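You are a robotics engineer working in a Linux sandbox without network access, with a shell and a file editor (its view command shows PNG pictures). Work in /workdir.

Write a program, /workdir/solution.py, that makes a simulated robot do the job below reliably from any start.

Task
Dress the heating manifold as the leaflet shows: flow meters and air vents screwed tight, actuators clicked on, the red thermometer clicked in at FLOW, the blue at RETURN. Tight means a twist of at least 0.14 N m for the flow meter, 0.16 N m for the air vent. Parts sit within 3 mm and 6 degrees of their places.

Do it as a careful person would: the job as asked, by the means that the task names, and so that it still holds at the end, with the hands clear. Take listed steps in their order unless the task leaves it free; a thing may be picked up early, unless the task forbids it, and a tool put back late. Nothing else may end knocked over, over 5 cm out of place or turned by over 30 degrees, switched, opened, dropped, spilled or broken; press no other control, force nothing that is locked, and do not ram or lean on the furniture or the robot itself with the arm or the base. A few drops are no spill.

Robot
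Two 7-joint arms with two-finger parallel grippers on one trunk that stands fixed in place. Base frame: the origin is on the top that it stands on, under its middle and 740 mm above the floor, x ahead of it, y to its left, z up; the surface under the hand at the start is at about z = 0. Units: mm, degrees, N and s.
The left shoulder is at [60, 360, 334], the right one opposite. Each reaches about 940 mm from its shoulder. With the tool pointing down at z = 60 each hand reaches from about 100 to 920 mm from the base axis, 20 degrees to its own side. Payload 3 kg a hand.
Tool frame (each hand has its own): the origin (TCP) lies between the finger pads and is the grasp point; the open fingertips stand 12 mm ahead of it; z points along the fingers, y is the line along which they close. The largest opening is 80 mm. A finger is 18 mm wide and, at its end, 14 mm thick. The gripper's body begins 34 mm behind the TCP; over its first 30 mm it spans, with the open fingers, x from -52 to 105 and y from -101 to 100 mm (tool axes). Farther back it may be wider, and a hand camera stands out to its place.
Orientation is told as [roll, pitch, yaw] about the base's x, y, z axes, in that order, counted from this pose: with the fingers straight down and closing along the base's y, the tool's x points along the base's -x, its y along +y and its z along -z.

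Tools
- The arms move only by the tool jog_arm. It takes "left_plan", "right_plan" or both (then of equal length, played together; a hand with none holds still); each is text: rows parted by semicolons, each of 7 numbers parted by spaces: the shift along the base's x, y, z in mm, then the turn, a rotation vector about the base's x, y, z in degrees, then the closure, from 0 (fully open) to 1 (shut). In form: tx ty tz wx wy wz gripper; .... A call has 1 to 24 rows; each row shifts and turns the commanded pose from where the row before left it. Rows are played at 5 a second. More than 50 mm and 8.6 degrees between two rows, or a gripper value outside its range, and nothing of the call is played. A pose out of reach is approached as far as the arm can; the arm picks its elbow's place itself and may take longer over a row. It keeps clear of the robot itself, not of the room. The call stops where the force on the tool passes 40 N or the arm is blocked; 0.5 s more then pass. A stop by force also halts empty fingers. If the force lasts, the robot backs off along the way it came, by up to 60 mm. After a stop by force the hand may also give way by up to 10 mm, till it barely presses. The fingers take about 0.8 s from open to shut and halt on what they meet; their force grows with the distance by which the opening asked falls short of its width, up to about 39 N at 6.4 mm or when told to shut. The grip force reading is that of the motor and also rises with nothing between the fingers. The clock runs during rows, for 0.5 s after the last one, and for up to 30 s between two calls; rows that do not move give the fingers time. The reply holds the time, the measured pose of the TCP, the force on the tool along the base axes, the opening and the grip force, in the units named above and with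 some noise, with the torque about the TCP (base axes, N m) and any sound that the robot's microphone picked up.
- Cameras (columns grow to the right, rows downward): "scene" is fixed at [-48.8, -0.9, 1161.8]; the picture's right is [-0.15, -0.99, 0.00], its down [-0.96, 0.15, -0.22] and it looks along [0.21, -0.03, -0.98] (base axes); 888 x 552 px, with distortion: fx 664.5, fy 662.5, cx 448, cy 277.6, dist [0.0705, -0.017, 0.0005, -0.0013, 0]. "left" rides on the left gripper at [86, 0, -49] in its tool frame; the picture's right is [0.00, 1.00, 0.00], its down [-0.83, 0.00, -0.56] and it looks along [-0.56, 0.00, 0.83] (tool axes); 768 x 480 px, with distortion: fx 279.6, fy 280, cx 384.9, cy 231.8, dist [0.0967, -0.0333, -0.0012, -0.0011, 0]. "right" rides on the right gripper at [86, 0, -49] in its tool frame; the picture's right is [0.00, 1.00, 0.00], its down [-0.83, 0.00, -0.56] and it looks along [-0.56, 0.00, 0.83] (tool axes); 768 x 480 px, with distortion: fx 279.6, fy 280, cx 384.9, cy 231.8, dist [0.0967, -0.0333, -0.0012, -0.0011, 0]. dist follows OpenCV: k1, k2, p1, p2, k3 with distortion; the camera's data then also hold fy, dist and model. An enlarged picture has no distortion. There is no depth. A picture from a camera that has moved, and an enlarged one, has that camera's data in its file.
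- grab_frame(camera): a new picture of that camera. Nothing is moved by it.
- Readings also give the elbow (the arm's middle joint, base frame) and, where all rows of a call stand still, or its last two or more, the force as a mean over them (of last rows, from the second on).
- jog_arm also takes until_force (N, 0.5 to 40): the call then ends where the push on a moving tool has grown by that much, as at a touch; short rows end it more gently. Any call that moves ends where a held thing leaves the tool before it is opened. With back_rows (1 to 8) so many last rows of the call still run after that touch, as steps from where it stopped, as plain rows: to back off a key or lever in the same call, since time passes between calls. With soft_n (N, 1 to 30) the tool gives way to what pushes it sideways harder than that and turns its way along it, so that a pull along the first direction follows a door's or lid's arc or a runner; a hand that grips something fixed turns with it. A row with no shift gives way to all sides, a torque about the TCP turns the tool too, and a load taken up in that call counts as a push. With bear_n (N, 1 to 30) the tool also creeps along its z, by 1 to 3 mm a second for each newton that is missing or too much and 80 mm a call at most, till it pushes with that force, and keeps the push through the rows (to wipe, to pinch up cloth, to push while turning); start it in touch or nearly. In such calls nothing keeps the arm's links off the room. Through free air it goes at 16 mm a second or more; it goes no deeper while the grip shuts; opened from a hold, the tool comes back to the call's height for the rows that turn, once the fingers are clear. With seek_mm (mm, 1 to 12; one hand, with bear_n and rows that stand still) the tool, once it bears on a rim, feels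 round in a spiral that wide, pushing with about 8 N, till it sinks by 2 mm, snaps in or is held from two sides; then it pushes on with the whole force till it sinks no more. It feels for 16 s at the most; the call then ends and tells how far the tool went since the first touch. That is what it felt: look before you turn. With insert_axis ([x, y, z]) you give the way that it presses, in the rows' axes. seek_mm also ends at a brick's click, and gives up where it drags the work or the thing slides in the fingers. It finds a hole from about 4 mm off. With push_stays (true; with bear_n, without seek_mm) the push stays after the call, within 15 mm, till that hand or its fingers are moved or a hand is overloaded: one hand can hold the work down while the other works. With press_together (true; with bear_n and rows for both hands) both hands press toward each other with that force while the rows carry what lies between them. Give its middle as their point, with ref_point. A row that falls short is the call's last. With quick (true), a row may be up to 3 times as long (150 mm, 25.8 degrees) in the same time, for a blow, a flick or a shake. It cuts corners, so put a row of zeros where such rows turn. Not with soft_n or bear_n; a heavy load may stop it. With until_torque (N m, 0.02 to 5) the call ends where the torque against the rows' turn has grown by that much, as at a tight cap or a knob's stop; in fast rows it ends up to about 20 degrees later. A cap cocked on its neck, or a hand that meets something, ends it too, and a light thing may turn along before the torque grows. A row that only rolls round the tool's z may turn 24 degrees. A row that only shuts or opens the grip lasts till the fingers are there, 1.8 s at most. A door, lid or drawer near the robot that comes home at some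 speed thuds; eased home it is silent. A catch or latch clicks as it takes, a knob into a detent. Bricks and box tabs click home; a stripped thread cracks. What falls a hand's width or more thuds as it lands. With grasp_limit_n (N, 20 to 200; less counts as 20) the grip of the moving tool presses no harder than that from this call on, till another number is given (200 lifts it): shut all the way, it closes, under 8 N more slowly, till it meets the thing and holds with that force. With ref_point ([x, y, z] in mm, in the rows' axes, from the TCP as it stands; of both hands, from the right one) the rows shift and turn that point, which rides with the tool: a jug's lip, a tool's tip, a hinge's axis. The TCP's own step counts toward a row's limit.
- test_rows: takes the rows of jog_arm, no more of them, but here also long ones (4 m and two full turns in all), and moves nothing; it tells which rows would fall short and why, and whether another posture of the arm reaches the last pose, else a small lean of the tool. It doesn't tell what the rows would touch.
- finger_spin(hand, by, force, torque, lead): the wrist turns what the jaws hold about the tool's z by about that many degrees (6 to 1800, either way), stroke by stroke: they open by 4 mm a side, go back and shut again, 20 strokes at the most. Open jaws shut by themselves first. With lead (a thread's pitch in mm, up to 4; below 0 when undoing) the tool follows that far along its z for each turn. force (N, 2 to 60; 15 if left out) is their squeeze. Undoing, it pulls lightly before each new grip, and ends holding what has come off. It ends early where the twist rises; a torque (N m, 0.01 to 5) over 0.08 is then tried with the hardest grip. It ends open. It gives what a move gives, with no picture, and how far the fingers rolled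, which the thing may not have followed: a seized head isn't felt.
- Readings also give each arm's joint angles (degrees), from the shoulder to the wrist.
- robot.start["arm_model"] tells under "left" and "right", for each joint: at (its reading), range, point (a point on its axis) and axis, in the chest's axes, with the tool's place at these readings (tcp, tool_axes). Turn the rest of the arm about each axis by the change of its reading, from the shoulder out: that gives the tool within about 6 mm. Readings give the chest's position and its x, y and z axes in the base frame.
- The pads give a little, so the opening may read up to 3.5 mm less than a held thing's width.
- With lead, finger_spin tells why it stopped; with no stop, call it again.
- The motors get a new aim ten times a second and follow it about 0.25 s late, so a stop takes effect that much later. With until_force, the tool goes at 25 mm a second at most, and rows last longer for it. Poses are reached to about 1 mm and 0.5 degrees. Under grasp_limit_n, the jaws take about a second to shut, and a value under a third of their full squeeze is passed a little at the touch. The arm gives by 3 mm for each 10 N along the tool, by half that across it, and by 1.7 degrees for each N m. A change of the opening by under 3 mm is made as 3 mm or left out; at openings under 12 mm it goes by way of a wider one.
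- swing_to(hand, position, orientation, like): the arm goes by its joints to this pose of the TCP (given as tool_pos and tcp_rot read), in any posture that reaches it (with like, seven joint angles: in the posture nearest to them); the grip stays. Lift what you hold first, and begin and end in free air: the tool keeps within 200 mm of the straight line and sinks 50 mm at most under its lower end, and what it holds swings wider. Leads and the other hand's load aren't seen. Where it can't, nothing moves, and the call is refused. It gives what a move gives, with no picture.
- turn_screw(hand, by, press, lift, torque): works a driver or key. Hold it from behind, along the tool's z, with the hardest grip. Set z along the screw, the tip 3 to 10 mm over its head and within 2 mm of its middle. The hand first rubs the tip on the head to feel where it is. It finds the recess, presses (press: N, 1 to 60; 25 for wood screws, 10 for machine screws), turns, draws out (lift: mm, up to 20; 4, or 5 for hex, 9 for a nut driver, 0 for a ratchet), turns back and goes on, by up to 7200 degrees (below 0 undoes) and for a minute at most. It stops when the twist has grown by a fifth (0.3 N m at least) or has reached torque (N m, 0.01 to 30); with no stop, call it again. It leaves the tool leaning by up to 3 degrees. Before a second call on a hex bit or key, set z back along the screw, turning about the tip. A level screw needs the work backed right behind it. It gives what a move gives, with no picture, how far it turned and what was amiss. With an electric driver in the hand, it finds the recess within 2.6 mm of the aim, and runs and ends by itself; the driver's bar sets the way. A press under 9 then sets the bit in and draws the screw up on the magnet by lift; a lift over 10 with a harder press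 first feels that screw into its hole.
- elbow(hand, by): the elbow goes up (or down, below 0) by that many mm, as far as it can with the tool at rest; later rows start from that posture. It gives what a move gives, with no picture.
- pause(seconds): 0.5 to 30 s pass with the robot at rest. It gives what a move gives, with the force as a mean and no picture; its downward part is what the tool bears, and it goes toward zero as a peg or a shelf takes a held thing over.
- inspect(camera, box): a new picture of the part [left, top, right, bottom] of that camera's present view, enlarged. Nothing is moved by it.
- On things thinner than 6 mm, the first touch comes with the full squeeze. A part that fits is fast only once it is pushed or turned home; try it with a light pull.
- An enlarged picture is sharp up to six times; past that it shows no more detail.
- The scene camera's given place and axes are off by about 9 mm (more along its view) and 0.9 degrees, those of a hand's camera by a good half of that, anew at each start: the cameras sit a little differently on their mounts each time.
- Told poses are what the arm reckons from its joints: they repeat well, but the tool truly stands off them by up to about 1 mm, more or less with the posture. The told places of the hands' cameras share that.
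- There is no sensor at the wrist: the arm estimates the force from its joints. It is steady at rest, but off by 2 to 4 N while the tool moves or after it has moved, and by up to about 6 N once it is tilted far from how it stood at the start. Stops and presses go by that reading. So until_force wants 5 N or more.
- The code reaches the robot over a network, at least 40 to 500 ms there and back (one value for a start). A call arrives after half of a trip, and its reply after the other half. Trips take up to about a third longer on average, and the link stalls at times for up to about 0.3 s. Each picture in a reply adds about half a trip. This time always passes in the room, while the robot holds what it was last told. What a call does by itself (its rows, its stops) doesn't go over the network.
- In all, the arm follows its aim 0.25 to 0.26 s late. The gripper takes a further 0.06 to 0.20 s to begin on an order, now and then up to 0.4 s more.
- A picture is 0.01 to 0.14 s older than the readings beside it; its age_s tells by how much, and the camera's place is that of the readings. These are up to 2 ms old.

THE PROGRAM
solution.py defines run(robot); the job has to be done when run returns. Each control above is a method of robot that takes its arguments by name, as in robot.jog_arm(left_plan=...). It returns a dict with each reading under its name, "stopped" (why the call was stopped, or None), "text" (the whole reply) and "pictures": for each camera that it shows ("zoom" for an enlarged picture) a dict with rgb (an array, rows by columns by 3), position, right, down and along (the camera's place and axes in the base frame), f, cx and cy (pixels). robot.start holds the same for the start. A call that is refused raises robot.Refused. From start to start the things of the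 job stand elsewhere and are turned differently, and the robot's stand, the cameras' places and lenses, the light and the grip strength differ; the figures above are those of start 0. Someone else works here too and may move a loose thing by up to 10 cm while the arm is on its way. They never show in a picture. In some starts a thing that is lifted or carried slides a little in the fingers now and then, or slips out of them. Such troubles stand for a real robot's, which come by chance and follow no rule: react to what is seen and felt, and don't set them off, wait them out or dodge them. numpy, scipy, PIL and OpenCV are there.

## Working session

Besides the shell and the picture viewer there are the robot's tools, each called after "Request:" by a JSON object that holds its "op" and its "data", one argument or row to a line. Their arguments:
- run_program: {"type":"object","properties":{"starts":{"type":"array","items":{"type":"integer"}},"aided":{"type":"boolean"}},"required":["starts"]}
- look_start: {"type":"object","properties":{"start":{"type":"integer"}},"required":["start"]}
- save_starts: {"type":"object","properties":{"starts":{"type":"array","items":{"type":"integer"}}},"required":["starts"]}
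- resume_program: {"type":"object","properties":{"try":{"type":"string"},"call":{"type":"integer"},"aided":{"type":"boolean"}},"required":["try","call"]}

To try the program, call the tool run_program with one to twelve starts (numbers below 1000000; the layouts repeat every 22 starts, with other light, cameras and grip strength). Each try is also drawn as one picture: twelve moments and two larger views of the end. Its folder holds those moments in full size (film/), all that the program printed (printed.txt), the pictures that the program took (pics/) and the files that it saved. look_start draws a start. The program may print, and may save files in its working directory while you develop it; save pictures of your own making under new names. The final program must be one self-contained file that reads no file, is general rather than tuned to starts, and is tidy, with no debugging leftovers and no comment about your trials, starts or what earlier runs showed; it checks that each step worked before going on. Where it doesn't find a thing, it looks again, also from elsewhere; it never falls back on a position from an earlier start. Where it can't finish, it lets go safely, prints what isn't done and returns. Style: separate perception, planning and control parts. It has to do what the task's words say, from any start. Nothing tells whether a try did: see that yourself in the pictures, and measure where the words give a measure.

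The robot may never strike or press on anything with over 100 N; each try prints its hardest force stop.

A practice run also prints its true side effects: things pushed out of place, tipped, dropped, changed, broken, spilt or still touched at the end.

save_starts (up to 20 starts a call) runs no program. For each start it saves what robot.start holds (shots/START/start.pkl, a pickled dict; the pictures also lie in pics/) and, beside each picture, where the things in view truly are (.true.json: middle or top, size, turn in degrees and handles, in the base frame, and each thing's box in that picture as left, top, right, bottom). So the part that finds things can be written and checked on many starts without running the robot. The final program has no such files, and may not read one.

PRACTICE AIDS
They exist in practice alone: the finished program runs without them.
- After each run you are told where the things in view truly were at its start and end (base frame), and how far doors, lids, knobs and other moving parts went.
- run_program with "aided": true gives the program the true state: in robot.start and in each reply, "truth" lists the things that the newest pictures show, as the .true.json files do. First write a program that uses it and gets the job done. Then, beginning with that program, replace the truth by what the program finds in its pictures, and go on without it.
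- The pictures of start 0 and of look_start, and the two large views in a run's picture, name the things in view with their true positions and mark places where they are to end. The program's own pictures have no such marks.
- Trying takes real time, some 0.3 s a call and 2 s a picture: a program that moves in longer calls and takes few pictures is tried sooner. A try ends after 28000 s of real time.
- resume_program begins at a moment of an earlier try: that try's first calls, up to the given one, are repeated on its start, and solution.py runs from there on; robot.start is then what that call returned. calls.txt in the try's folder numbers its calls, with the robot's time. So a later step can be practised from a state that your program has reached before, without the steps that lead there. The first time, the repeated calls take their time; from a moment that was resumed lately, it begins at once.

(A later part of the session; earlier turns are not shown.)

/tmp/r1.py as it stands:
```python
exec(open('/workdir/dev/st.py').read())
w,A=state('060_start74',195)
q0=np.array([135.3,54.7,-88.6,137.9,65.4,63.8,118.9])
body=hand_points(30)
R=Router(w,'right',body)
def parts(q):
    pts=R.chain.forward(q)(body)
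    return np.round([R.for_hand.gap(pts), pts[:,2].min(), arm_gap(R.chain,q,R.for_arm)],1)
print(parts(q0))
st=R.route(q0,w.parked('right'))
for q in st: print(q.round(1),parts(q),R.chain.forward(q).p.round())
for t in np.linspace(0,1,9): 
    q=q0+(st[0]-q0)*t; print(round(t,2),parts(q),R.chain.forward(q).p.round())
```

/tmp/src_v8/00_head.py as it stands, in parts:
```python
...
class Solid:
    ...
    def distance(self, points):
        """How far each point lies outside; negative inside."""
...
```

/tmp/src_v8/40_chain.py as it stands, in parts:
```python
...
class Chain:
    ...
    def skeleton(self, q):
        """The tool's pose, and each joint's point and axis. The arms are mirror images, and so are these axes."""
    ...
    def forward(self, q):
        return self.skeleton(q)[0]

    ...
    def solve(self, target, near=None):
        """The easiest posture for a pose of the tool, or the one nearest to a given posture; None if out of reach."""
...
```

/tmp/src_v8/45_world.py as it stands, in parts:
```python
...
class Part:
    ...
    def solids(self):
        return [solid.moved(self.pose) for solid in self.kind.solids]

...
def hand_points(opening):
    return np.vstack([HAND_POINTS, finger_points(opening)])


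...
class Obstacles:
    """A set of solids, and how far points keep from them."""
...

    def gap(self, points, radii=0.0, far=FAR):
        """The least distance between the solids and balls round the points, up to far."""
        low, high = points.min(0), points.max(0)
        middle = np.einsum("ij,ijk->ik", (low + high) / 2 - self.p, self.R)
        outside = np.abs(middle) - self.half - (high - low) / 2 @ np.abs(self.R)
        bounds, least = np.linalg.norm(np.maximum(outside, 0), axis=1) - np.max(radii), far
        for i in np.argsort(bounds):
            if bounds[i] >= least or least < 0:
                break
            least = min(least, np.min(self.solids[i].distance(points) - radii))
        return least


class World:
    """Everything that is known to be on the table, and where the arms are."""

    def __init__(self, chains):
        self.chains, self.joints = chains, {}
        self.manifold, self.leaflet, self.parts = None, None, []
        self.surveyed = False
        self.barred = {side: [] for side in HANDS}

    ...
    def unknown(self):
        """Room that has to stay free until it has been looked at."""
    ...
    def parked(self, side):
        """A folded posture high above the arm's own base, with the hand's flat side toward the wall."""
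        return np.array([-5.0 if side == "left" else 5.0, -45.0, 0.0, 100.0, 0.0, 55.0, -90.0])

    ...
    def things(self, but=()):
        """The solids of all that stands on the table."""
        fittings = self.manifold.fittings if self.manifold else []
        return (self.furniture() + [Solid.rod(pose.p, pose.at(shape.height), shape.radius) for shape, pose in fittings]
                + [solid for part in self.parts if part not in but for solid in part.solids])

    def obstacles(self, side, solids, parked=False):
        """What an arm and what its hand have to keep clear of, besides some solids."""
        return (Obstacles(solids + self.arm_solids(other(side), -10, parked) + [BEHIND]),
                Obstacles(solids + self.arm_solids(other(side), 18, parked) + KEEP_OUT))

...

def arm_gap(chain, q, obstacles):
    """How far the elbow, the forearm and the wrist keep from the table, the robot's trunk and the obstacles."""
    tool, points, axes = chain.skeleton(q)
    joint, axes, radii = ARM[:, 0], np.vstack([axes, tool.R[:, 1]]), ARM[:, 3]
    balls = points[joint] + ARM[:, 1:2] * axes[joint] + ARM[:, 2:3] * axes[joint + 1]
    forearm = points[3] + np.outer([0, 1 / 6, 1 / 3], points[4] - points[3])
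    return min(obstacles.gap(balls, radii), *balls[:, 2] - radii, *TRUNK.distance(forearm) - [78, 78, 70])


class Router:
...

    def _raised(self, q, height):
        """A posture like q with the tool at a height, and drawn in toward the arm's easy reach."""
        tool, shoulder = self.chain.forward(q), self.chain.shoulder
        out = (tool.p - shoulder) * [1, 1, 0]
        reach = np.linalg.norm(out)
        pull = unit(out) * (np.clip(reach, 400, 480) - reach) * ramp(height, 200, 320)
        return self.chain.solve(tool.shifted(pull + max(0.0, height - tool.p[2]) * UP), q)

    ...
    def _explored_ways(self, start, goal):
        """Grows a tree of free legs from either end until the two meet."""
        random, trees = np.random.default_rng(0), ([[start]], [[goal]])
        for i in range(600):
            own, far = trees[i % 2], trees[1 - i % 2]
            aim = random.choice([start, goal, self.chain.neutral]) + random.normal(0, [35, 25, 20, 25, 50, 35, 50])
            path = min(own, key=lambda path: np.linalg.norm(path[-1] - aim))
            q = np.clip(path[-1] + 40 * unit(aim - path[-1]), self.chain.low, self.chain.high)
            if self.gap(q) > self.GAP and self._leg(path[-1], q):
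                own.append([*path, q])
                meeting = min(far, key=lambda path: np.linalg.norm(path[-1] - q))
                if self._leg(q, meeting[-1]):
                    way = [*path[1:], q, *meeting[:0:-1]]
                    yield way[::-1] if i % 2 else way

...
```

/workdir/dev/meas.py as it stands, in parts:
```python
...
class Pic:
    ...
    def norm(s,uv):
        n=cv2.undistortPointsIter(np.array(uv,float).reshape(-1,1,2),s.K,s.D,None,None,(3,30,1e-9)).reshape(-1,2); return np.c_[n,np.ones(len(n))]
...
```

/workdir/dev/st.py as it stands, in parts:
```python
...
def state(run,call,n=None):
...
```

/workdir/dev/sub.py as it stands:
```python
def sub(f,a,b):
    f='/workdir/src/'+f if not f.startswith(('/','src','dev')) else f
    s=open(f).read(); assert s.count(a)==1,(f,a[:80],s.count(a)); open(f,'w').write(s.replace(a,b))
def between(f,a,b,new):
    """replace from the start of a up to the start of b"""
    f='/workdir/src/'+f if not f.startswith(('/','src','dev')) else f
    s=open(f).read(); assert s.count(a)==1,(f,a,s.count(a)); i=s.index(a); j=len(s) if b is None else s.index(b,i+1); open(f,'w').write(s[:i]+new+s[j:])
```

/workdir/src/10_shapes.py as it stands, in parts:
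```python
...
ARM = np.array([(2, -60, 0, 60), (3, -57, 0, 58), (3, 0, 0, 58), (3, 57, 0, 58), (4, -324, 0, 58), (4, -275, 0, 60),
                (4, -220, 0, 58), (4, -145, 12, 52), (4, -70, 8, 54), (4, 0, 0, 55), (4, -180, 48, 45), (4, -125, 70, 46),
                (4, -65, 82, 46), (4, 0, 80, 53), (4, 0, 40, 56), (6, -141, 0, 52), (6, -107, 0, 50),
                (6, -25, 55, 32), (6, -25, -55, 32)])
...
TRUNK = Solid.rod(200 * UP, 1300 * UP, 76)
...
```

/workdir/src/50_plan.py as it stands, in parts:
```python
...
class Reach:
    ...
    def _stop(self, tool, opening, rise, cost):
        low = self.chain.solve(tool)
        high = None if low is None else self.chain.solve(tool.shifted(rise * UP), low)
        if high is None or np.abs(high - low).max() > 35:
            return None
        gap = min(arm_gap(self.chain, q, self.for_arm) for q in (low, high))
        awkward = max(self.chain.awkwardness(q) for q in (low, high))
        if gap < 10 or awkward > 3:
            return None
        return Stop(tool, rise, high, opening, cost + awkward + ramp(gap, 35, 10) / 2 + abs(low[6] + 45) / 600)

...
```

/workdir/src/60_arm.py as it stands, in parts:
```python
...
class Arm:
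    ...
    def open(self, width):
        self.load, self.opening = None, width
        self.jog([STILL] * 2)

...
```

```bash
cd /workdir && cat src/75_handling.py
```

```text
class Handling:
    """One move of one part, each step of it checked by sight or by feel."""

    PITCH = 1.5
    # Screwed parts: the grip on their widest brass, its squeeze, and the twist in N m from which they are tight.
    TIGHTENING = {METER: (Grip(24, 25), 40, 0.14), VENT: (Grip(32, 37), 31, 0.16)}

    def __init__(self, crew, move):
        self.crew, self.world, self.move = crew, crew.world, move
        self.arm, self.part, self.kind = crew.arms[move.side], move.part, move.part.kind
        self.stop, self.pick = move.pick, move.pick.tool

    def run(self):
        move, part = self.move, self.part
        if isinstance(move.grip, Hook):
            return self._drag()
        self._grasp()
        if part.perched and self._holds_fast():
            if move.seat and not part.jammed:
                return self._finish(move.seat, self._as_seen(move.seat.pose))
            self._unscrew()
        self._rise()
        self._approach(move.put)
        return self._fit(move.seat) if move.seat else self._put_down(move.goal)

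    def recover(self):
        """After trouble: frees the hand, puts back what it holds and looks for what has moved or fallen."""
        arm, seat, place = self.arm, self.move.seat, self.arm.pose.p
        if arm.opening == 0 and not arm.load:
            arm.open(self.stop.opening)
        if np.linalg.norm((place - self.stop.tool.p)[:2]) < 90 and place[2] < self.stop.hover.p[2] - 3:
            self._rise()
        if arm.load:
            self._approach(self.move.pick)
            self._lower(self.pick, 10)
            self._let_go(self.part.pose)
            place = self.pick.p
        elif seat and self.part not in self.world.parts and np.linalg.norm((place - seat.pose.p)[:2]) < 50:
            self._approach(self.move.put)
            self._see_on_seat(seat, self._as_seen(seat.pose), fastened=False)
        if not self.part.seated:
            self.crew.search_near(arm, place)

    def _close_up(self, shape, pose, screens=()):
        radius = np.hypot(shape.radius, shape.height / 2) + 12
        around = [solid for part in self.world.parts if np.linalg.norm((part.pose.p - pose.p)[:2]) > 8
                  for solid in part.solids]
        return self.arm.close_up(pose.at(shape.height / 2), radius, [*self.crew.screens(self.arm), *around, *screens])

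    def _as_seen(self, pose):
        """A pose on the manifold as this arm and its camera have it."""
        return self.arm.manifold.pose * self.world.manifold.pose.inverse() * pose

    def _approach(self, stop):
        self.stop = stop
        self.crew.travel(self.arm, stop.joints)
        self.arm.settle(stop.hover)

    def _rise(self):
        """Goes straight up. A load that does not follow a moderate pull is let go."""
        arm = self.arm
        above = Pose([*arm.aim.p[:2], self.stop.hover.p[2]], arm.aim.R)
        if not arm.load:
            arm.line(above)
        elif arm.line(above, until_force=22)["stopped"]:
            arm.open(self.stop.opening)
            arm.line(above)
            raise Trouble(f"the {self.kind.name} does not come up")

    def _lower(self, target, force):
        """Goes down to a pose, unless something is in the way; returns how far short of it the tool stays."""
        reply = self.arm.line(target, until_force=force)
        if "out of reach" in reply["text"] and not reply["stopped"] and not self.arm.pose.is_near(target, 2.5, 2):
            raise OutOfReach(f"the {self.arm.side} arm does not get down to its place")
        return self.arm.pose.p[2] - target.p[2]

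    def _see_part(self):
        """Measures where the part rests under the hand; tells whether it is there."""
        part, world, view = self.part, self.world, self._close_up(self.kind, self.part.pose)
        if part.perched:
            pose, score = locate_fitted(view, self.kind, part.pose)
        else:
            pose, score = locate_resting(view, self.kind, part.pose, world.manifold)
            if score < SURE:
                for rival, _, lie in find_parts([view], world.manifold, [self.kind], part.middle, (24, 24),
                                                world.things([part]))[:1]:
                    if rival > score + 0.1:
                        pose, score = locate_resting(view, self.kind, lie, world.manifold)
        if score > LIKELY:
            part.pose = pose
        return score > LIKELY

    def _reach_for_part(self):
        """Brings the open hand over the part, and aims it anew by what it sees there."""
        arm, part, stop = self.arm, self.part, self.move.pick
        arm.link.heard = ""
        self.crew.take_turn(arm)
        arm.open(stop.opening)
        self._approach(stop)
        planned = Part(self.kind, part.pose)
        if not self._see_part():
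            self.crew.doubt(part)
            raise Unseen(f"the {self.kind.name} is not where it was expected")
        if angle_between(planned.pose.axis, part.pose.axis) > 20 or np.linalg.norm(part.middle - planned.middle) > 10:
            raise Trouble(f"the {self.kind.name} lies otherwise than expected")
        swing = np.eye(3) if abs(part.pose.axis[2]) > 0.95 else turn_onto(planned.pose.axis, part.pose.axis)
        self.pick = stop.tool.turned(swing, planned.middle).shifted(part.middle - planned.middle)
        arm.settle(self.pick.shifted((stop.rise - 8) * UP))

    def _drag(self):
        """Sinks a fingertip into the part as far as it goes, eases off and draws the part along."""
        arm, part = self.arm, self.part
        shift = self.move.goal.p - part.pose.p
        self._reach_for_part()
        if self._lower(self.pick.shifted(-2 * UP), 8) > 5:
            raise OutOfReach(f"the finger does not get into the {self.kind.name}")
        arm.line(arm.pose.shifted(1.5 * UP))
        start = arm.pose.p
        arm.line(arm.aim.shifted(shift), until_force=20)
        drawn = (arm.pose.p - start) * [1, 1, 0]
        part.pose = part.pose.shifted(drawn)
        self._rise()
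        if not self._see_part():
            self.world.parts.remove(part)
            raise Trouble(f"the {self.kind.name} did not follow the finger")
        if np.linalg.norm(drawn) < np.linalg.norm(shift) / 2:
            raise OutOfReach(f"the {arm.side} arm cannot draw the {self.kind.name} along")

    def _close_on_part(self):
        arm, grip = self.arm, self.move.grip
        if self._lower(self.pick, 14) > 2.5:
            raise Trouble(f"the fingers met something on their way to the {self.kind.name}")
        arm.grip()
        if not grip.width - 5 < arm.width < grip.straddle + 3:
            self.world.parts.remove(self.part)
            raise Trouble(f"the fingers did not close on the {self.kind.name}")

    def _grasp(self):
        """Takes the part. One that has pushed the hand up as it turned between the fingers is taken anew, and deeper."""
        arm = self.arm
        self._reach_for_part()
        self._close_on_part()
        if arm.pose.p[2] > self.pick.p[2] + 2.5:
            arm.open(min(arm.width + 6, self.stop.opening))
            self._close_on_part()
        self.world.parts.remove(self.part)
        arm.load = Load(self.part, self.move.held, arm.width)

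    def _holds_fast(self):
        """Tries with a light pull whether the load has caught on its thread or in its catch."""
        return self.kind not in (COLLAR, RING) and self._lower(self.arm.aim.shifted(10 * UP), 10) < -4

    def _unscrew(self):
        arm, load = self.arm, self.arm.load
        if self.kind in SCREWED:
            arm.open(self.stop.opening)
            arm.make_room_to_roll(90)
            for _ in range(3):
                if arm.spin(-1800, force=40, lead=-self.PITCH):
                    break
            arm.grip()
            arm.load, self.part.jammed = load, False

    def _see_load(self):
        """Measures how the part sits in the fingers."""
        arm, tool = self.arm, self.arm.pose
        expected = tool * arm.load.held
        pose, score = locate_held(self._close_up(self.kind, expected), self.kind, expected, tool)
        if score < LIKELY:
            raise Trouble(f"the {self.kind.name} does not sit in the fingers as it should")
        arm.load.held = tool.inverse() * pose

    def _tool_for(self, goal, share=1.0):
        """The pose of the tool that has the load at a goal and takes out a share of its lean; None if it has no room."""
        tool = self.stop.tool
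        pose = tool * self.arm.load.held
        righting = turn(share * turn_vector(turn_onto(pose.axis, goal.axis)))
        tool = tool.turned(righting, pose.p).shifted(goal.p - pose.p)
        hand = tool(hand_points(round(self.arm.width + 4)))
        return tool if min(hand[:, 2].min(), Obstacles(self.world.things()).gap(hand)) > -2 else None

    def _let_go(self, pose):
        self.part.pose = pose
        self.world.parts.append(self.part)
        self.arm.open(self.stop.opening)
        self._rise()

    def _put_down(self, goal):
        tool, release = self.stop.tool, self.move.grip.release
        if not release:
            self._see_load()
            tool = self._tool_for(goal) or self._tool_for(goal, 0.5) or self._tool_for(goal, 0) or tool
        self.arm.settle(tool.shifted(25 * UP))
        if self._lower(tool.shifted(-0.5 * UP), 12) > 15:
            raise Trouble(f"something is in the way of putting the {self.kind.name} down")
        spot = self.world.manifold.ground(self.kind.middle(goal))
        self.part.perched = False
        self._let_go(self.kind.resting(spot, heading_of(goal.axis), self.kind.settled(release)))
        if not self._see_part():
            self.world.parts.remove(self.part)
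            self.crew.search_near(self.arm, self.part.middle)

    def _see_seat(self, seat):
        """The seat's pose as the camera sees it past the load."""
        arm, base = self.arm, self._as_seen(seat.base)
        view = self._close_up(seat.guide, base, [solid.moved(arm.pose * arm.load.held) for solid in self.kind.solids])
        return self._as_seen(seat.pose).shifted(locate_guide(view, seat.guide, base))

    def _height_over(self, pose):
        return (self.arm.pose * self.arm.load.held).p[2] - pose.p[2]

    def _insert(self, seat, pose):
        """Brings the part over or into its guide; tells whether it passed the rim."""
        arm, tool = self.arm, self._tool_for(pose.shifted(seat.drop * UP))
        if tool is None:
            raise Trouble(f"the {self.kind.name} has slid too far in the fingers")
        above = tool.shifted((seat.mouth - seat.drop + 6) * UP)
        if self._lower(above, 16) > 5:
            return False
        arm.settle(above)
        if seat.drop:
            return self._lower(tool, 16) < 3
        arm.push(8, 14)
        if self._height_over(pose) > seat.mouth - 2.5:
            arm.push(10, seek_mm=4)
        return self._height_over(pose) < seat.mouth - 2.5

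    def _click(self):
        """Presses the part home; tells whether it snapped in."""
        for force in (16, 24, 30, 30):
            if "snap" not in self.arm.link.heard:
                self.arm.push(force, soft_n=4)
        return "snap" in self.arm.link.heard

    def _embrace(self, grip, foot):
        """Puts the open fingers squarely round a part that stands on its thread."""
        arm = self.arm
        arm.open(grip.width + 10)
        tool = Pose(foot + grip.height * UP, turn_onto(arm.aim.axis, -UP) @ arm.aim.R)
        arm.settle(tool.shifted(max(0.0, arm.aim.p[2] - tool.p[2]) * UP))
        self._lower(tool, 10)

    def _run_down(self, pose, height):
        """Spins the part down its thread from a height, until the twist rises."""
        arm = self.arm
        self._embrace(self.move.grip, pose.at(height))
        arm.make_room_to_roll(90)
        if height > 1:
            arm.spin(360 * (height - 0.7) / self.PITCH, force=15, lead=self.PITCH)
        for _ in range(4):
            if arm.spin(480, force=15, lead=self.PITCH, torque=0.25):
                break

    def _tighten(self, pose):
        """Goes on by short strokes, with the fingers across the bar, until the twist that they leave standing
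        is that of a tight part; tells whether it came to that. The twist is read against that of the open hand."""
        arm, (grip, squeeze, tight), twists = self.arm, self.TIGHTENING[self.kind], []
        across = angle_about(-UP, arm.aim.R[:, 1], pose.R[:, 0]) % 180
        half = arm.make_room_to_roll(25, np.array([across - 180, across]))
        self._embrace(grip, pose.p)
        while len(twists) < 16:
            arm.roll(-2 * half if twists else -half)
            arm.grip(squeeze)
            arm.wrench(2 * half)
            held = arm.twist
            arm.open(grip.width + 10)
            twists.append(held - arm.twist)
            if len(twists) >= 3 and np.mean(twists[-3:]) >= tight and min(twists[-2:]) > tight / 2:
                return True
        return False

    def _see_on_seat(self, seat, pose, fastened):
        """Notes whether the part is on its seat, and whether it is home there."""
        part = self.part
        seen, score = locate_fitted(self._close_up(self.kind, pose), self.kind, pose)
        self.world.parts = [known for known in self.world.parts if known is not part]
        if score > LIKELY:
            home = seen.p[2] - pose.p[2] < (1.2 if self.kind in SCREWED else 2)
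            part.seated = home and (fastened or self.kind in (COLLAR, RING))
            part.pose, part.perched = seat.pose if part.seated else seen, not part.seated
            self.world.parts.append(part)

    def _fit(self, seat):
        for _ in range(3):
            self._see_load()
            pose = self._see_seat(seat)
            self.arm.link.heard = ""
            if self._insert(seat, pose) and (self.kind not in CLICKED or self._click()) or self._holds_fast():
                return self._finish(seat, pose)
            self._rise()
        raise Trouble(f"the {seat.name} does not go on")

    def _finish(self, seat, pose):
        """Screws or presses home a part that has caught, lets go of it and looks whether it is in its place."""
        part = self.part
        if self.kind in SCREWED:
            for height in (np.clip(self._height_over(pose), 0, seat.mouth - 4), 0):
                self._run_down(pose, height)
                if self._tighten(pose):
                    break
            else:
                print(f"The fingers slip on the {seat.name} before it is felt to be tight.")
        elif self.kind in CLICKED:
            self._click()
        self._let_go(seat.pose)
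        self._see_on_seat(seat, pose, fastened=True)
        if not part.seated:
            part.jammed = self.kind in SCREWED
            raise Trouble(f"the {seat.name} is not seen home on its place")
```

```bash
cd /workdir && export OMP_NUM_THREADS=1 OPENBLAS_NUM_THREADS=1 && cp -r src /tmp/src_v6 && cat > /tmp/e1.py <<'E'
import sys; sys.path.insert(0,'dev')
from sub import *
f='src/45_world.py'
between(f,'    def gap(self, points, radii=0.0, far=FAR):','class World:','''    def _bounds(self, points):
        """For each solid, a distance that the points keep from it at least."""
        low, high = points.min(0), points.max(0)
        middle = np.einsum("ij,ijk->ik", (low + high) / 2 - self.p, self.R)
        outside = np.abs(middle) - self.half - (high - low) / 2 @ np.abs(self.R)
        return np.linalg.norm(np.maximum(outside, 0), axis=1)

    def gap(self, points, far=FAR):
        """The least distance between the solids and the points, up to far."""
        bounds, least = self._bounds(points), far
        for i in np.argsort(bounds):
            if bounds[i] >= least:
                break
            least = min(least, self.solids[i].distance(points).min())
        return least

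    def gaps(self, points, radii=0.0):
        """The distance between each solid and balls round the points, up to FAR."""
        gaps = self._bounds(points) - np.max(radii)
        for i in np.flatnonzero(gaps < self.FAR):
            gaps[i] = np.min(self.solids[i].distance(points) - radii)
        return np.minimum(gaps, self.FAR)


''')
between(f,'def arm_gap(chain','    def _raised(self','''def arm_gaps(chain, q, obstacles):
    """How far the elbow, the forearm and the wrist keep from the obstacles, the table and the robot's trunk."""
    tool, points, axes = chain.skeleton(q)
    joint, axes, radii = ARM[:, 0], np.vstack([axes, tool.R[:, 1]]), ARM[:, 3]
    balls = points[joint] + ARM[:, 1:2] * axes[joint] + ARM[:, 2:3] * axes[joint + 1]
    forearm = points[3] + np.outer([0, 1 / 6, 1 / 3], points[4] - points[3])
    return np.r_[obstacles.gaps(balls, radii), balls[:, 2] - radii, TRUNK.distance(forearm) - [78, 78, 70]]


class Router:
    """Finds ways for one arm through free air, as postures that are joined by straight lines in joint space."""

    GAP = 15.0

    def __init__(self, world, side, body, shunned=()):
        self.chain, self.body, self.shunned = world.chains[side], body, shunned
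        self.for_arm, self.for_hand = world.obstacles(side, world.things() + world.unknown())

    def gaps(self, q):
        """How far the hand and the arm keep from each thing, and the joints from each shunned posture."""
        points = self.chain.forward(q)(self.body)
        return np.r_[self.for_hand.gaps(points), points[:, 2].min(), arm_gaps(self.chain, q, self.for_arm),
                     [np.linalg.norm(q - posture) for posture in self.shunned]]

    def gap(self, q):
        return self.gaps(q).min()

    def _leg(self, a, b):
        """Postures along a straight leg, closer together where it passes near something; None if it is blocked.
        It may be nearer than GAP to a thing only as it leaves or reaches an end that is so itself."""
        count = int(np.abs(b - a).max() / 3) + 1
        first, final = (np.minimum(gaps, max(gaps.min(), 8)) - 2 for gaps in (self.gaps(a), self.gaps(b)))
        stops, last, least = [], a, np.inf
        for i, q in enumerate(np.linspace(a, b, count + 1)[1:], 1):
            gaps = self.gaps(q)
            if np.any(gaps < np.minimum(first + 1.5 * i, final + 1.5 * (count - i)).clip(max=self.GAP)):
                return None
            least = min(least, gaps.min())
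            if i == count or np.abs(q - last)[:6].max() > (60 if least >= Obstacles.FAR else 25):
                stops.append(q)
                last, least = q, np.inf
        return stops

''')
sub('src/50_plan.py','min(arm_gap(self.chain, q, self.for_arm) for q in (low, high))','min(arm_gaps(self.chain, q, self.for_arm).min() for q in (low, high))')
E
python3 /tmp/e1.py; grep -n "arm_gap\b" -r src dev | head; sed -i 's/arm_gap(R.chain,q,R.for_arm)/arm_gaps(R.chain,q,R.for_arm).min()/' /tmp/r1.py; cat >> /tmp/r1.py <<'E'
g=arm_gaps(R.chain,q0,R.for_arm); print(np.argmin(g),len(R.for_arm.solids),len(g), R.chain.skeleton(q0)[1][3])
E
time python3 /tmp/r1.py; dev/L 060_start74 180 200 | cut -c1-230
```

```text
dev/why.py:15:    gap=min(arm_gap(r.chain,q,r.for_arm) for q in (low,high)); aw=max(r.chain.awkwardness(q) for q in (low,high))
dev/why2.py:13:    gap=min(arm_gap(r.chain,q,r.obstacles) for q in (low,high)); aw=max(r.chain.awkwardness(q) for q in (low,high))
[ 35.  156.8 -50.9]
[ 130.8   36.4 -102.8  153.8   55.7   89.8  116.4] [ 57.2 127.9  22.9] [ 271. -158.  170.]
[ 128.4   26.2 -110.6  162.6   50.3  104.3  115. ] [ 60.  114.1  60. ] [ 186. -195.  196.]
[102.3  13.8 -99.3 161.5  38.4  84.1 115. ] [21.  72.9 60. ] [ 233. -272.  143.]
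[104.1  29.7 -91.9 136.4  40.6  65.5 115. ] [ 60.  181.8  60. ] [ 482. -232.  201.]
[104.3  31.5 -91.  133.6  40.8  63.4 115. ] [ 57.4 197.4  52.5] [ 505. -217.  214.]
[105.1  25.6 -75.6 126.5  14.1  55.5 115. ] [ 54.  203.3  58.6] [ 511. -113.  218.]
[105.2  24.9 -73.9 125.7  11.1  54.7 115. ] [ 57.9 205.4  59.3] [510. -98. 221.]
[ 78.2  19.5 -52.6 120.   25.9  55.5 111.5] [ 15.  195.6  60. ] [544. -87. 212.]
[ 80.   -1.  -33.7 120.6  24.3  55.6  82.9] [ 60.  325.2  60. ] [412.  81. 342.]
[ 53.3 -10.2 -29.2 122.1  -1.2  47.8  74.7] [ 60.  394.8  60. ] [ 581. -132.  416.]
[ 28.9 -23.   -9.5 124.6 -11.3  53.2  57. ] [ 60.  486.7  60. ] [ 555. -215.  509.]
[ 24.4 -34.9  -9.5 115.   23.9  46.4  49.1] [ 60.  670.5  60. ] [ 512. -228.  742.]
[ 25.4 -51.  -11.6 139.6  50.2  41.5  44.7] [ 60.  563.4  60. ] [ 444. -229.  649.]
[ 10.4 -67.8   4.3 134.1  48.5  45.1  16.6] [ 60.  697.7  60. ] [ 305. -210.  786.]
[ 29.  -73.1   0.3 126.7  40.6  41.  -16.1] [ 60.  772.9  33.7] [ 198. -228.  883.]
[ 30.9 -45.6  -0.4 136.5  30.9  48.8 -33.7] [ 60.  563.6  60. ] [ 395. -105.  604.]
[ 31.1 -42.8  -0.4 137.5  29.9  49.6 -35.5] [ 60.  537.5  60. ] [403. -99. 570.]
[ 27.7 -17.1 -15.4 122.7  21.1  69.3 -39.8] [ 60.  425.9  60. ] [ 525. -202.  448.]
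[ 23.8 -28.9 -11.4 102.5   2.5  54.  -61. ] [ 60.  723.4  60. ] [ 541. -280.  775.]
[  5. -45.   0. 100.   0.  55. -90.] [ 60.  832.2  60. ] [ 385. -331.  916.]
0.0 [ 35.  156.8 -50.9] [375. -16. 169.]
0.12 [ 36.3 154.1 -43.4] [369. -38. 169.]
0.25 [ 46.9 151.  -34.6] [360. -59. 168.]
0.38 [ 60.  147.9 -24.7] [349. -80. 167.]
0.5 [ 60.  145.  -13.9] [337. -98. 167.]
0.62 [ 60.  142.5  -2.3] [ 322. -116.  167.]
0.75 [ 60.  140.8   5.4] [ 306. -131.  167.]
0.88 [ 59.2 135.7  13.6] [ 289. -145.  168.]
1.0 [ 57.2 127.9  22.9] [ 271. -158.  170.]
93 73 95 [ -66.27 -119.19  514.99]
[180] * jog_arm r {'until_force': 10} t=450 [376.2 -16.2  91.6] F [ 1.9 -2.8  0.6] w 33.4 q7 112.0 T -0.2 
[181]   jog_arm r  t=451 [376.4 -15.9  91.8] F [ 0.5 -1.5  1. ] w 33.4 q7 90.4 T -0.05 
[182] * jog_arm r {'grasp_limit_n': 40} t=453 [375.7 -16.2  91.5] F [-2.5 -3.   0.6] w 22.8 q7 90.4 T -0.19 
[183]   jog_arm r  t=455 [375.  -15.6  91.7] F [-3.3 -4.8 -0.3] w 22.8 q7 118.1 T 0.2 
[184]   jog_arm r  t=457 [375.  -15.6  91.6] F [ 0.6 -2.2 -0.7] w 33.8 q7 118.1 T -0.07 
[185]   jog_arm r  t=459 [376.  -15.5  91.3] F [ 1.8 -1.5  0.5] w 33.8 q7 72.0 T -0.16 
[186] * jog_arm r {'grasp_limit_n': 40} t=460 [375.6 -15.7  91.2] F [ 1.  -3.2 -0.7] w 22.8 q7 72.1 T -0.13 
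[187]   jog_arm r  t=462 [375.2 -15.2  91.3] F [-1.7 -0.3 -0.4] w 22.8 q7 118.9 T 0.2 
[188]   jog_arm r  t=464 [375.2 -15.2  91.3] F [ 3.   0.3 -1. ] w 33.8 q7 118.8 T -0.07 
[189]   jog_arm r  t=466 [376.3 -15.7  91.9] F [ 3.6 -0.4 -0.2] w 33.8 q7 72.2 T -0.13 
[190] * jog_arm r {'grasp_limit_n': 40} t=467 [375.9 -16.2  91.5] F [ 1.4 -1.9  0.1] w 22.8 q7 72.3 T -0.14 
[191]   jog_arm r  t=470 [375.4 -15.2  91.5] F [-3.5 -1.7  0.3] w 22.8 q7 118.2 T 0.15 
[192]   jog_arm r  t=471 [375.4 -15.3  91.5] F [ 2.  -1.9 -0.6] w 33.8 q7 118.2 T -0.12 
[193]   jog_arm r  t=472 [375.4 -15.3  91.5] F [ 1.8 -1.7 -0.6] w 30.0 q7 118.2 T -0.11 
[194]   jog_arm r  t=474 [375.5 -15.6 169.1] F [ 2.3 -0.9  0.2] w 30.0 q7 118.9 T -0.18 
[195]   locate_fitted flow meter d=[ 0.1 -0.2 -0.2] ang=0.1 s=0.82
[195] MOVE flow meter ~ left h36 t-90 s0 r0 [462.9 206.3  11. ] tilt 97 -> [480. 450.  11.] cost 0.1 0.1 cpu 97
[196]   swing_to r  t=477 [355.  -43.2 105.1] F [ 0.7 -2.1 -1.3] w 30.0 q7 79.9 T -0.29 
[197] * swing_to r  t=478 [351.8 -41.5 122.4] F [-8.7 -6.5 31.9] w 27.7 q7 64.4 T -0.42 stopped (right hand): the force on the tool passed its limit at 67 N (the readings are from after the 
[197] TROUBLE the right arm stopped on its way
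[198]   swing_to r  t=480 [355.4 -43.4 104.5] F [ 2.1  0.8 -0.8] w 30.0 q7 79.9 T -0.07 
[199]   swing_to r  t=481 [355.6 -43.7 200. ] F [ 0.5 -0.4 -0.1] w 30.0 q7 85.2 T -0.21 
[200]   swing_to r  t=483 [420.  -49.9 220. ] F [ 2.9  1.  -1.1] w 30.0 q7 48.2 T -0.17 
real	0m2.500s
user	0m2.366s
sys	0m0.083s
```

```bash
cd /workdir && export OMP_NUM_THREADS=1 OPENBLAS_NUM_THREADS=1 && cat > /tmp/r2.py <<'E'
exec(open('/workdir/dev/st.py').read())
w,A=state('060_start74',195)
q0=np.array([135.3,54.7,-88.6,137.9,65.4,63.8,118.9])
body=hand_points(30)
R=Router(w,'right',body)
for h in (200,280,380):
    q=R._raised(q0,h); print(h,q,R.gap(q))
    q2=R.chain.solve(R.chain.forward(q)); print('  easy',q2,R.gap(q2), R._leg(q0,q2) is not None, R._leg(q2,w.parked('right')) is not None)
E
python3 /tmp/r2.py; dev/L 060_start74 150 180 | cut -c1-200
```

```text
200 [135.59  72.86 -96.56 136.08  73.34  82.19 114.9 ] -105.99528024130109
  easy [  48.49   -1.83   -1.02  142.62   -0.06   39.27 -197.25] 60.0 False True
280 [ 134.34   76.3  -107.59  131.85   68.05   93.51  114.9 ] -107.75371454789877
  easy [  47.72  -10.04   -0.23  138.21   -0.06   51.89 -197.25] 60.0 False True
380 [ 129.77   75.61 -118.58  122.63   61.59  104.89  114.9 ] -79.01449699372847
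  easy [  47.66  -15.83   -0.17  128.73   -0.06   67.16 -197.25] 60.0 False True
[150]   swing_to r  t=325 [ 479.6 -550.4  109.6] F [0.7 0.4 2.2] w 29.6 q7 64.9 T -0.19 
[151]   jog_arm r  t=326 [ 479.7 -550.2  109.4] F [0.5 0.2 2. ] w 29.6 q7 64.8 T -0.19 
[152]   locate_resting flow meter d=[ 0.1 -0.3  0. ] ang=0.0 s=0.83
[153]   jog_arm r  t=328 [ 479.8 -550.   101. ] F [ 0.3 -0.9  0.3] w 29.6 q7 64.7 T -0.03 
[154] * jog_arm r {'until_force': 14} t=331 [ 479.7 -550.4   43.4] F [0.8 1.  1.4] w 29.6 q7 63.8 T 0.03 
[155] * jog_arm r {'grasp_limit_n': 200} t=332 [ 479.7 -550.4   43.5] F [1.  0.8 1.5] w 15.6 q7 63.8 T 0.03 
[156] * jog_arm r {'until_force': 22} t=336 [ 479.8 -550.   109.2] F [ 1.3 -1.1 -0.9] w 15.6 q7 64.6 T -0.13 
[157]   swing_to r  t=338 [ 523.3 -330.   131.9] F [ 1.3 -2.2 -0.9] w 15.6 q7 39.8 T -0.04 
[158]   swing_to r  t=339 [ 457.3 -114.9  155.1] F [2.  0.  0.4] w 15.6 q7 14.0 T -0.15 
[159]   swing_to r  t=341 [375.6 -14.7 168.8] F [ 2.7 -0.6 -0.7] w 15.6 q7 0.2 T 0.06 
[160]   jog_arm r  t=342 [376.  -15.1 168.7] F [ 2.7 -0.5 -1. ] w 15.6 q7 0.2 T 0.06 
[161]   locate_held d=[ 0.6 -0.8 -0.6] ang=[ 0.1  0.  -0. ] s=0.87
[162]   locate_guide d=[-0.1  0.3  0. ]
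[163] * jog_arm r {'until_force': 16} t=345 [376.  -14.8 126.5] F [ 1.6 -0.5 -0.5] w 15.6 q7 1.9 T -0.17 
[164]   jog_arm r  t=346 [376.  -14.8 126.6] F [ 1.7 -0.5 -0.4] w 15.6 q7 1.9 T -0.17 
[165] * jog_arm r {'bear_n': 8} t=350 [375.9 -14.6 114.3] F [-1.8 -1.3  6.5] w 15.6 q7 2.5 T -0.11 
[166]   jog_arm r  t=352 [375.8 -14.7 114.2] F [-0.1  0.1  0.8] w 26.2 q7 2.5 T -0.12 
[167]   jog_arm r  t=353 [376.3 -16.1 112.9] F [ 2.5 -0.7 -0.1] w 26.2 q7 2.4 T -0.14 
[168]   jog_arm r  t=354 [376.1 -16.  114.7] F [2.4 0.  0.1] w 26.2 q7 2.3 T -0.14 
[169] * jog_arm r {'until_force': 10} t=355 [376.1 -16.  114.7] F [ 2.3 -0.1  0.2] w 26.2 q7 2.3 T -0.14 
[172]   jog_arm r  t=356 [376.1 -16.  114.7] F [ 2.5 -0.1  0. ] w 26.2 q7 2.3 T -0.14 
[173] * finger_spin r {'by': 881, 'force': 15, 'lead': 1.5} t=416 [375.2 -15.3 110.9] F [ 1.   0.1 -0.2] w 25.8 q7 -12.9 T -0.15 fingers rolled: 881.0 | strokes: 7
[174] * finger_spin r {'by': 480, 'force': 15, 'lead': 1.5, 'torque': 0.25} t=443 [374.4 -15.3 109.9] F [ 0.5 -0.9 -0.1] w 25.5 q7 43.7 T -0.08 fingers rolled: 238.0 | strokes: 4 | stopped: 
[177]   jog_arm r  t=446 [374.1 -15.2 110.2] F [ 0.8 -1.8 -0.7] w 25.5 q7 118.9 T -0.06 
[178]   jog_arm r  t=448 [374.1 -15.3 110.2] F [ 0.8 -1.8 -0.7] w 33.4 q7 118.9 T -0.06 
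[179]   jog_arm r  t=448 [376.1 -15.  110.2] F [ 1.2 -1.1  0.9] w 33.4 q7 117.5 T -0.2 
[180] * jog_arm r {'until_force': 10} t=450 [376.2 -16.2  91.6] F [ 1.9 -2.8  0.6] w 33.4 q7 112.0 T -0.2 
```

```bash
cd /workdir && export OMP_NUM_THREADS=1 OPENBLAS_NUM_THREADS=1 && python3 - <<'E'
import sys; sys.path.insert(0,'dev')
from sub import *
sub('src/45_world.py','if self.gap(q) > self.GAP and self._leg(path[-1], q):','if self.gap(q) > 2 * self.GAP and self._leg(path[-1], q):')
E
sed -i 's/arm_gap(r.chain,q,r.for_arm)/arm_gaps(r.chain,q,r.for_arm).min()/' dev/why.py; time python3 /tmp/r1.py | head -22; cat dev/eval_plan.py; sed -n 28,60p dev/off.py
```

```text
[ 35.  156.8 -50.9]
[ 138.2   29.5 -103.6  154.4   69.7   87.4  115.7] [ 55.4 124.1  53.8] [253. -79. 180.]
[ 138.8   24.  -106.9  158.    70.6   92.6  115. ] [ 36.8 115.8  60. ] [222. -85. 189.]
[ 122.3   25.1 -103.   157.7   44.3  103.   115. ] [ 60.  113.7  60. ] [ 201. -203.  192.]
[ 97.   14.2 -88.8 153.6  30.6  85.4 107.6] [42.3 86.1 60. ] [ 268. -271.  152.]
[ 90.3  23.8 -69.4 128.   20.6  76.9  91.6] [ 60.  156.9  60. ] [ 445. -192.  183.]
[106.9  11.9 -45.  133.5  41.2  66.9  85.9] [ 56.4 142.5  52.2] [191.  65. 170.]
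[ 80.   -1.  -33.7 120.6  24.3  55.6  82.9] [ 60.  325.2  60. ] [412.  81. 342.]
[ 53.3 -10.2 -29.2 122.1  -1.2  47.8  74.7] [ 60.  394.8  60. ] [ 581. -132.  416.]
[ 28.9 -23.   -9.5 124.6 -11.3  53.2  57. ] [ 60.  486.7  60. ] [ 555. -215.  509.]
[ 24.4 -34.9  -9.5 115.   23.9  46.4  49.1] [ 60.  670.5  60. ] [ 512. -228.  742.]
[ 25.4 -51.  -11.6 139.6  50.2  41.5  44.7] [ 60.  563.4  60. ] [ 444. -229.  649.]
[ 10.4 -67.8   4.3 134.1  48.5  45.1  16.6] [ 60.  697.7  60. ] [ 305. -210.  786.]
[ 29.  -73.1   0.3 126.7  40.6  41.  -16.1] [ 60.  772.9  33.7] [ 198. -228.  883.]
[ 30.9 -45.6  -0.4 136.5  30.9  48.8 -33.7] [ 60.  563.6  60. ] [ 395. -105.  604.]
[ 31.1 -42.8  -0.4 137.5  29.9  49.6 -35.5] [ 60.  537.5  60. ] [403. -99. 570.]
[ 27.7 -17.1 -15.4 122.7  21.1  69.3 -39.8] [ 60.  425.9  60. ] [ 525. -202.  448.]
[ 23.8 -28.9 -11.4 102.5   2.5  54.  -61. ] [ 60.  723.4  60. ] [ 541. -280.  775.]
[  5. -45.   0. 100.   0.  55. -90.] [ 60.  832.2  60. ] [ 385. -331.  916.]
0.0 [ 35.  156.8 -50.9] [375. -16. 169.]
0.12 [ 33.9 154.7 -40.5] [363. -28. 170.]
0.25 [ 35.7 152.3 -29. ] [350. -38. 170.]
exec(open('/workdir/dev/off.py').read())
from multiprocessing import Pool
def world_of(f):
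    D=pickle.load(open(f,'rb')); s=start(D['start']%22)
    w=World({h:Chain(s['arm_model'][h],Pose(s['chest position'],np.transpose(s['chest axes']))) for h in HANDS})
    w.manifold=Manifold(Pose(*D['manifold'])); w.leaflet=Pose(*D['leaflet']); w.surveyed=True; w.joints={h:w.parked(h) for h in HANDS}
    w.parts=[Part([k for k in KINDS if k.name==n][0],Pose(p,R)) for n,p,R in D['parts']]
    for p in w.parts:
        t=p.kind.settled(angle_between(p.pose.axis,UP))
        if not 20<t<70: p.pose=p.kind.resting(w.manifold.ground(p.middle),heading_of(p.pose.axis),t)
    return w
def show(w,mv,routes=True):
    c=max(mv.pick.cost,mv.put.cost); sd=mv.side; k=mv.part.kind; g=mv.grip; rs=[]; was=mv.part.pose.p
    w.joints[other(sd)]=w.parked(other(sd))
    if routes:
        r1=Router(w,sd,hand_points(round(mv.pick.opening))).route(w.joints[sd],mv.pick.joints); w.parts.remove(mv.part)
        r2=1 if isinstance(g,Hook) else Router(w,sd,np.vstack([hand_points(g.width),load_points(k,mv.held)])).route(mv.pick.joints,mv.put.joints); w.joints[sd]=mv.put.joints; w.parts.append(mv.part)
    mv.part.pose=mv.goal if mv.seat or isinstance(g,Hook) else k.resting(w.manifold.ground(k.middle(mv.goal)),heading_of(mv.goal.axis),k.settled(g.release)); mv.part.seated=bool(mv.seat)
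    if mv.seat: mv.seat.part=mv.part; mv.part.pose=mv.seat.pose
    if routes: rs=r1,r2,Router(w,sd,hand_points(round(mv.put.opening))).route(w.joints[sd],w.parked(sd))
    gs='DRAG%s'%(mv.goal.p-was)[:2].round() if isinstance(g,Hook) else f'P{g.above:g}' if isinstance(g,Pinch) else (f'{g.tilt:g}' if g.tilt else '')+(f's{g.skew:g}' if g.skew else '')+(f'r{g.roll:g}' if g.roll else '')
    return ' '+sd[0].upper()+(k.name.split()[-1][0] if k not in DIALS else 'T')+('' if mv.seat else '^' if mv.goal.axis[2]>.8 else '~')+gs+(f'({mv.pick.cost:.1f},{mv.put.cost:.1f})' if c>1.5 else '')+''.join(f'!R{i}' for i,r in enumerate(rs,1) if r is None)
def desc(L): return str([(p.middle.round().astype(int).tolist()[:2],round(heading_of(p.pose.axis)),round(angle_between(p.pose.axis,UP))) for p in L])
def one(f):
    w=world_of(f); o=os.path.basename(f)[:-4]+': '; t0=time.time(); worst=0; A=Agenda(w); n=0
    while A.todo and n<45:
        n+=1; t=time.time(); mv=A.next_move(); worst=max(worst,time.time()-t)
        if mv is None:
            seat=A.todo[0]; o+=f' **NO {seat.name} '+desc(w.loose(seat.kind))
            for p in w.loose(seat.kind): w.parts.remove(p)
            for s in A.todo:
                if s.kind is seat.kind: s.part=Part(s.kind,s.pose,True); w.parts.append(s.part)
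        else: o+=show(w,mv)
    return o+f'  [{n} moves {time.time()-t0:.0f}s max {worst:.0f}s]'
if __name__=='__main__':
    fs=sorted(glob.glob('/workdir/dev/worlds/*.pkl'),key=lambda f:int(os.path.basename(f)[:-4]))
    with Pool(2) as p:
        for o in p.imap(one,[f for f in fs if len(sys.argv)<2 or os.path.basename(f)[:-4] in sys.argv]): print(o,flush=True)
    """kinematic stand-in for the robot"""
    class Refused(Exception): pass
    def __init__(s,n):
        s.start=start(n); s.r={k:v for k,v in s.start.items() if k not in('pictures','arm_model')}; s.n=0
        s.ch={h:Chain(s.start['arm_model'][h],Pose(s.start['chest position'],np.transpose(s.start['chest axes']))) for h in HANDS}
    def swing_to(s,hand,position,orientation,like):
        s.n+=1; s.r=dict(s.r); s.r.update({hand+'_tool_pos':position,hand+'_tcp_rot':orientation,hand+'_joint angles':like}); return s.r
    def jog_arm(s,**k): return s.r
    def grab_frame(s,camera): print('   pic',camera,np.round(s.r[camera+'_tool_pos']),np.round(s.r[camera+'_tcp_rot']),np.round(s.r[camera+'_joint angles']),s.n); return {'pictures':s.start['pictures']}
    def inspect(s,camera,box): return {'pictures':{'zoom':s.start['pictures'][camera]}}
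def survey_of(d):
    """calibrated views of a survey run"""
    cams={h:Camera() for h in HANDS}; W=[];Z=[]; last=None
    for f in sorted(glob.glob(d+'/pics/*.png')):
        k=f[:-4].split('_')[-1]
        if '/000_' in f or k=='scene': continue
        if k=='zoom': Z.append(load(f,cams[last]))
        else: last=k; W.append(load(f,cams[k]))
    Z=Z[:-1]
    for h in HANDS: learn_table(cams[h],[v for v in W if v.camera is cams[h]])
    m0=find_manifold(W); ms={h:calibrate(c,[v for v in W+Z if v.camera is c],m0) for h,c in cams.items()}
    for h in HANDS: cams[h].m=ms[h]
    a,b=ms.values(); m=Manifold(Pose((a.pose.p+b.pose.p)/2,turn(UP*(heading_of(a.pose.R[:,0]+b.pose.R[:,0])))))
    for v in W+Z: v.screens+=m.solids; v.__dict__.pop('depth',None)
    lf=find_leaflet(W,m)
    for v in W+Z: v.screens.append(Leaflet.SHEET.moved(lf)); v.__dict__.pop('depth',None)
    return W,Z,m,lf,cams,pickle.load(open(d+'/truth.pkl','rb'))
def cached(d):
    f='/tmp/cache_'+os.path.basename(d)+'.pkl'
    if not os.path.exists(f):
        W,Z,m,lf,cams,T=survey_of(d); pickle.dump(([(v.name,[h for h in HANDS if cams[h] is v.camera][0]) for v in W+Z],len(W),(m.pose.p,m.pose.R),(lf.p,lf.R),{h:(c.error.p,c.error.R,c.table) for h,c in cams.items()},T),open(f,'wb'))
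    names,n,m,lf,cs,T=pickle.load(open(f,'rb')); m=Manifold(Pose(*m)); lf=Pose(*lf); cams={h:Camera() for h in HANDS}
    for h,c in cams.items(): c.error=Pose(*cs[h][:2]); c.table=cs[h][2]
real	0m3.382s
user	0m3.329s
sys	0m0.048s
```

```bash
cd /workdir && export OMP_NUM_THREADS=1 OPENBLAS_NUM_THREADS=1 && time timeout 1500 python3 dev/eval_plan.py > /tmp/ep.txt 2>&1; cat /tmp/ep.txt
```

```text
Still running in the background as job /tmp/bash_jobs.1000/54acf7f52945 (pid 21085).
```

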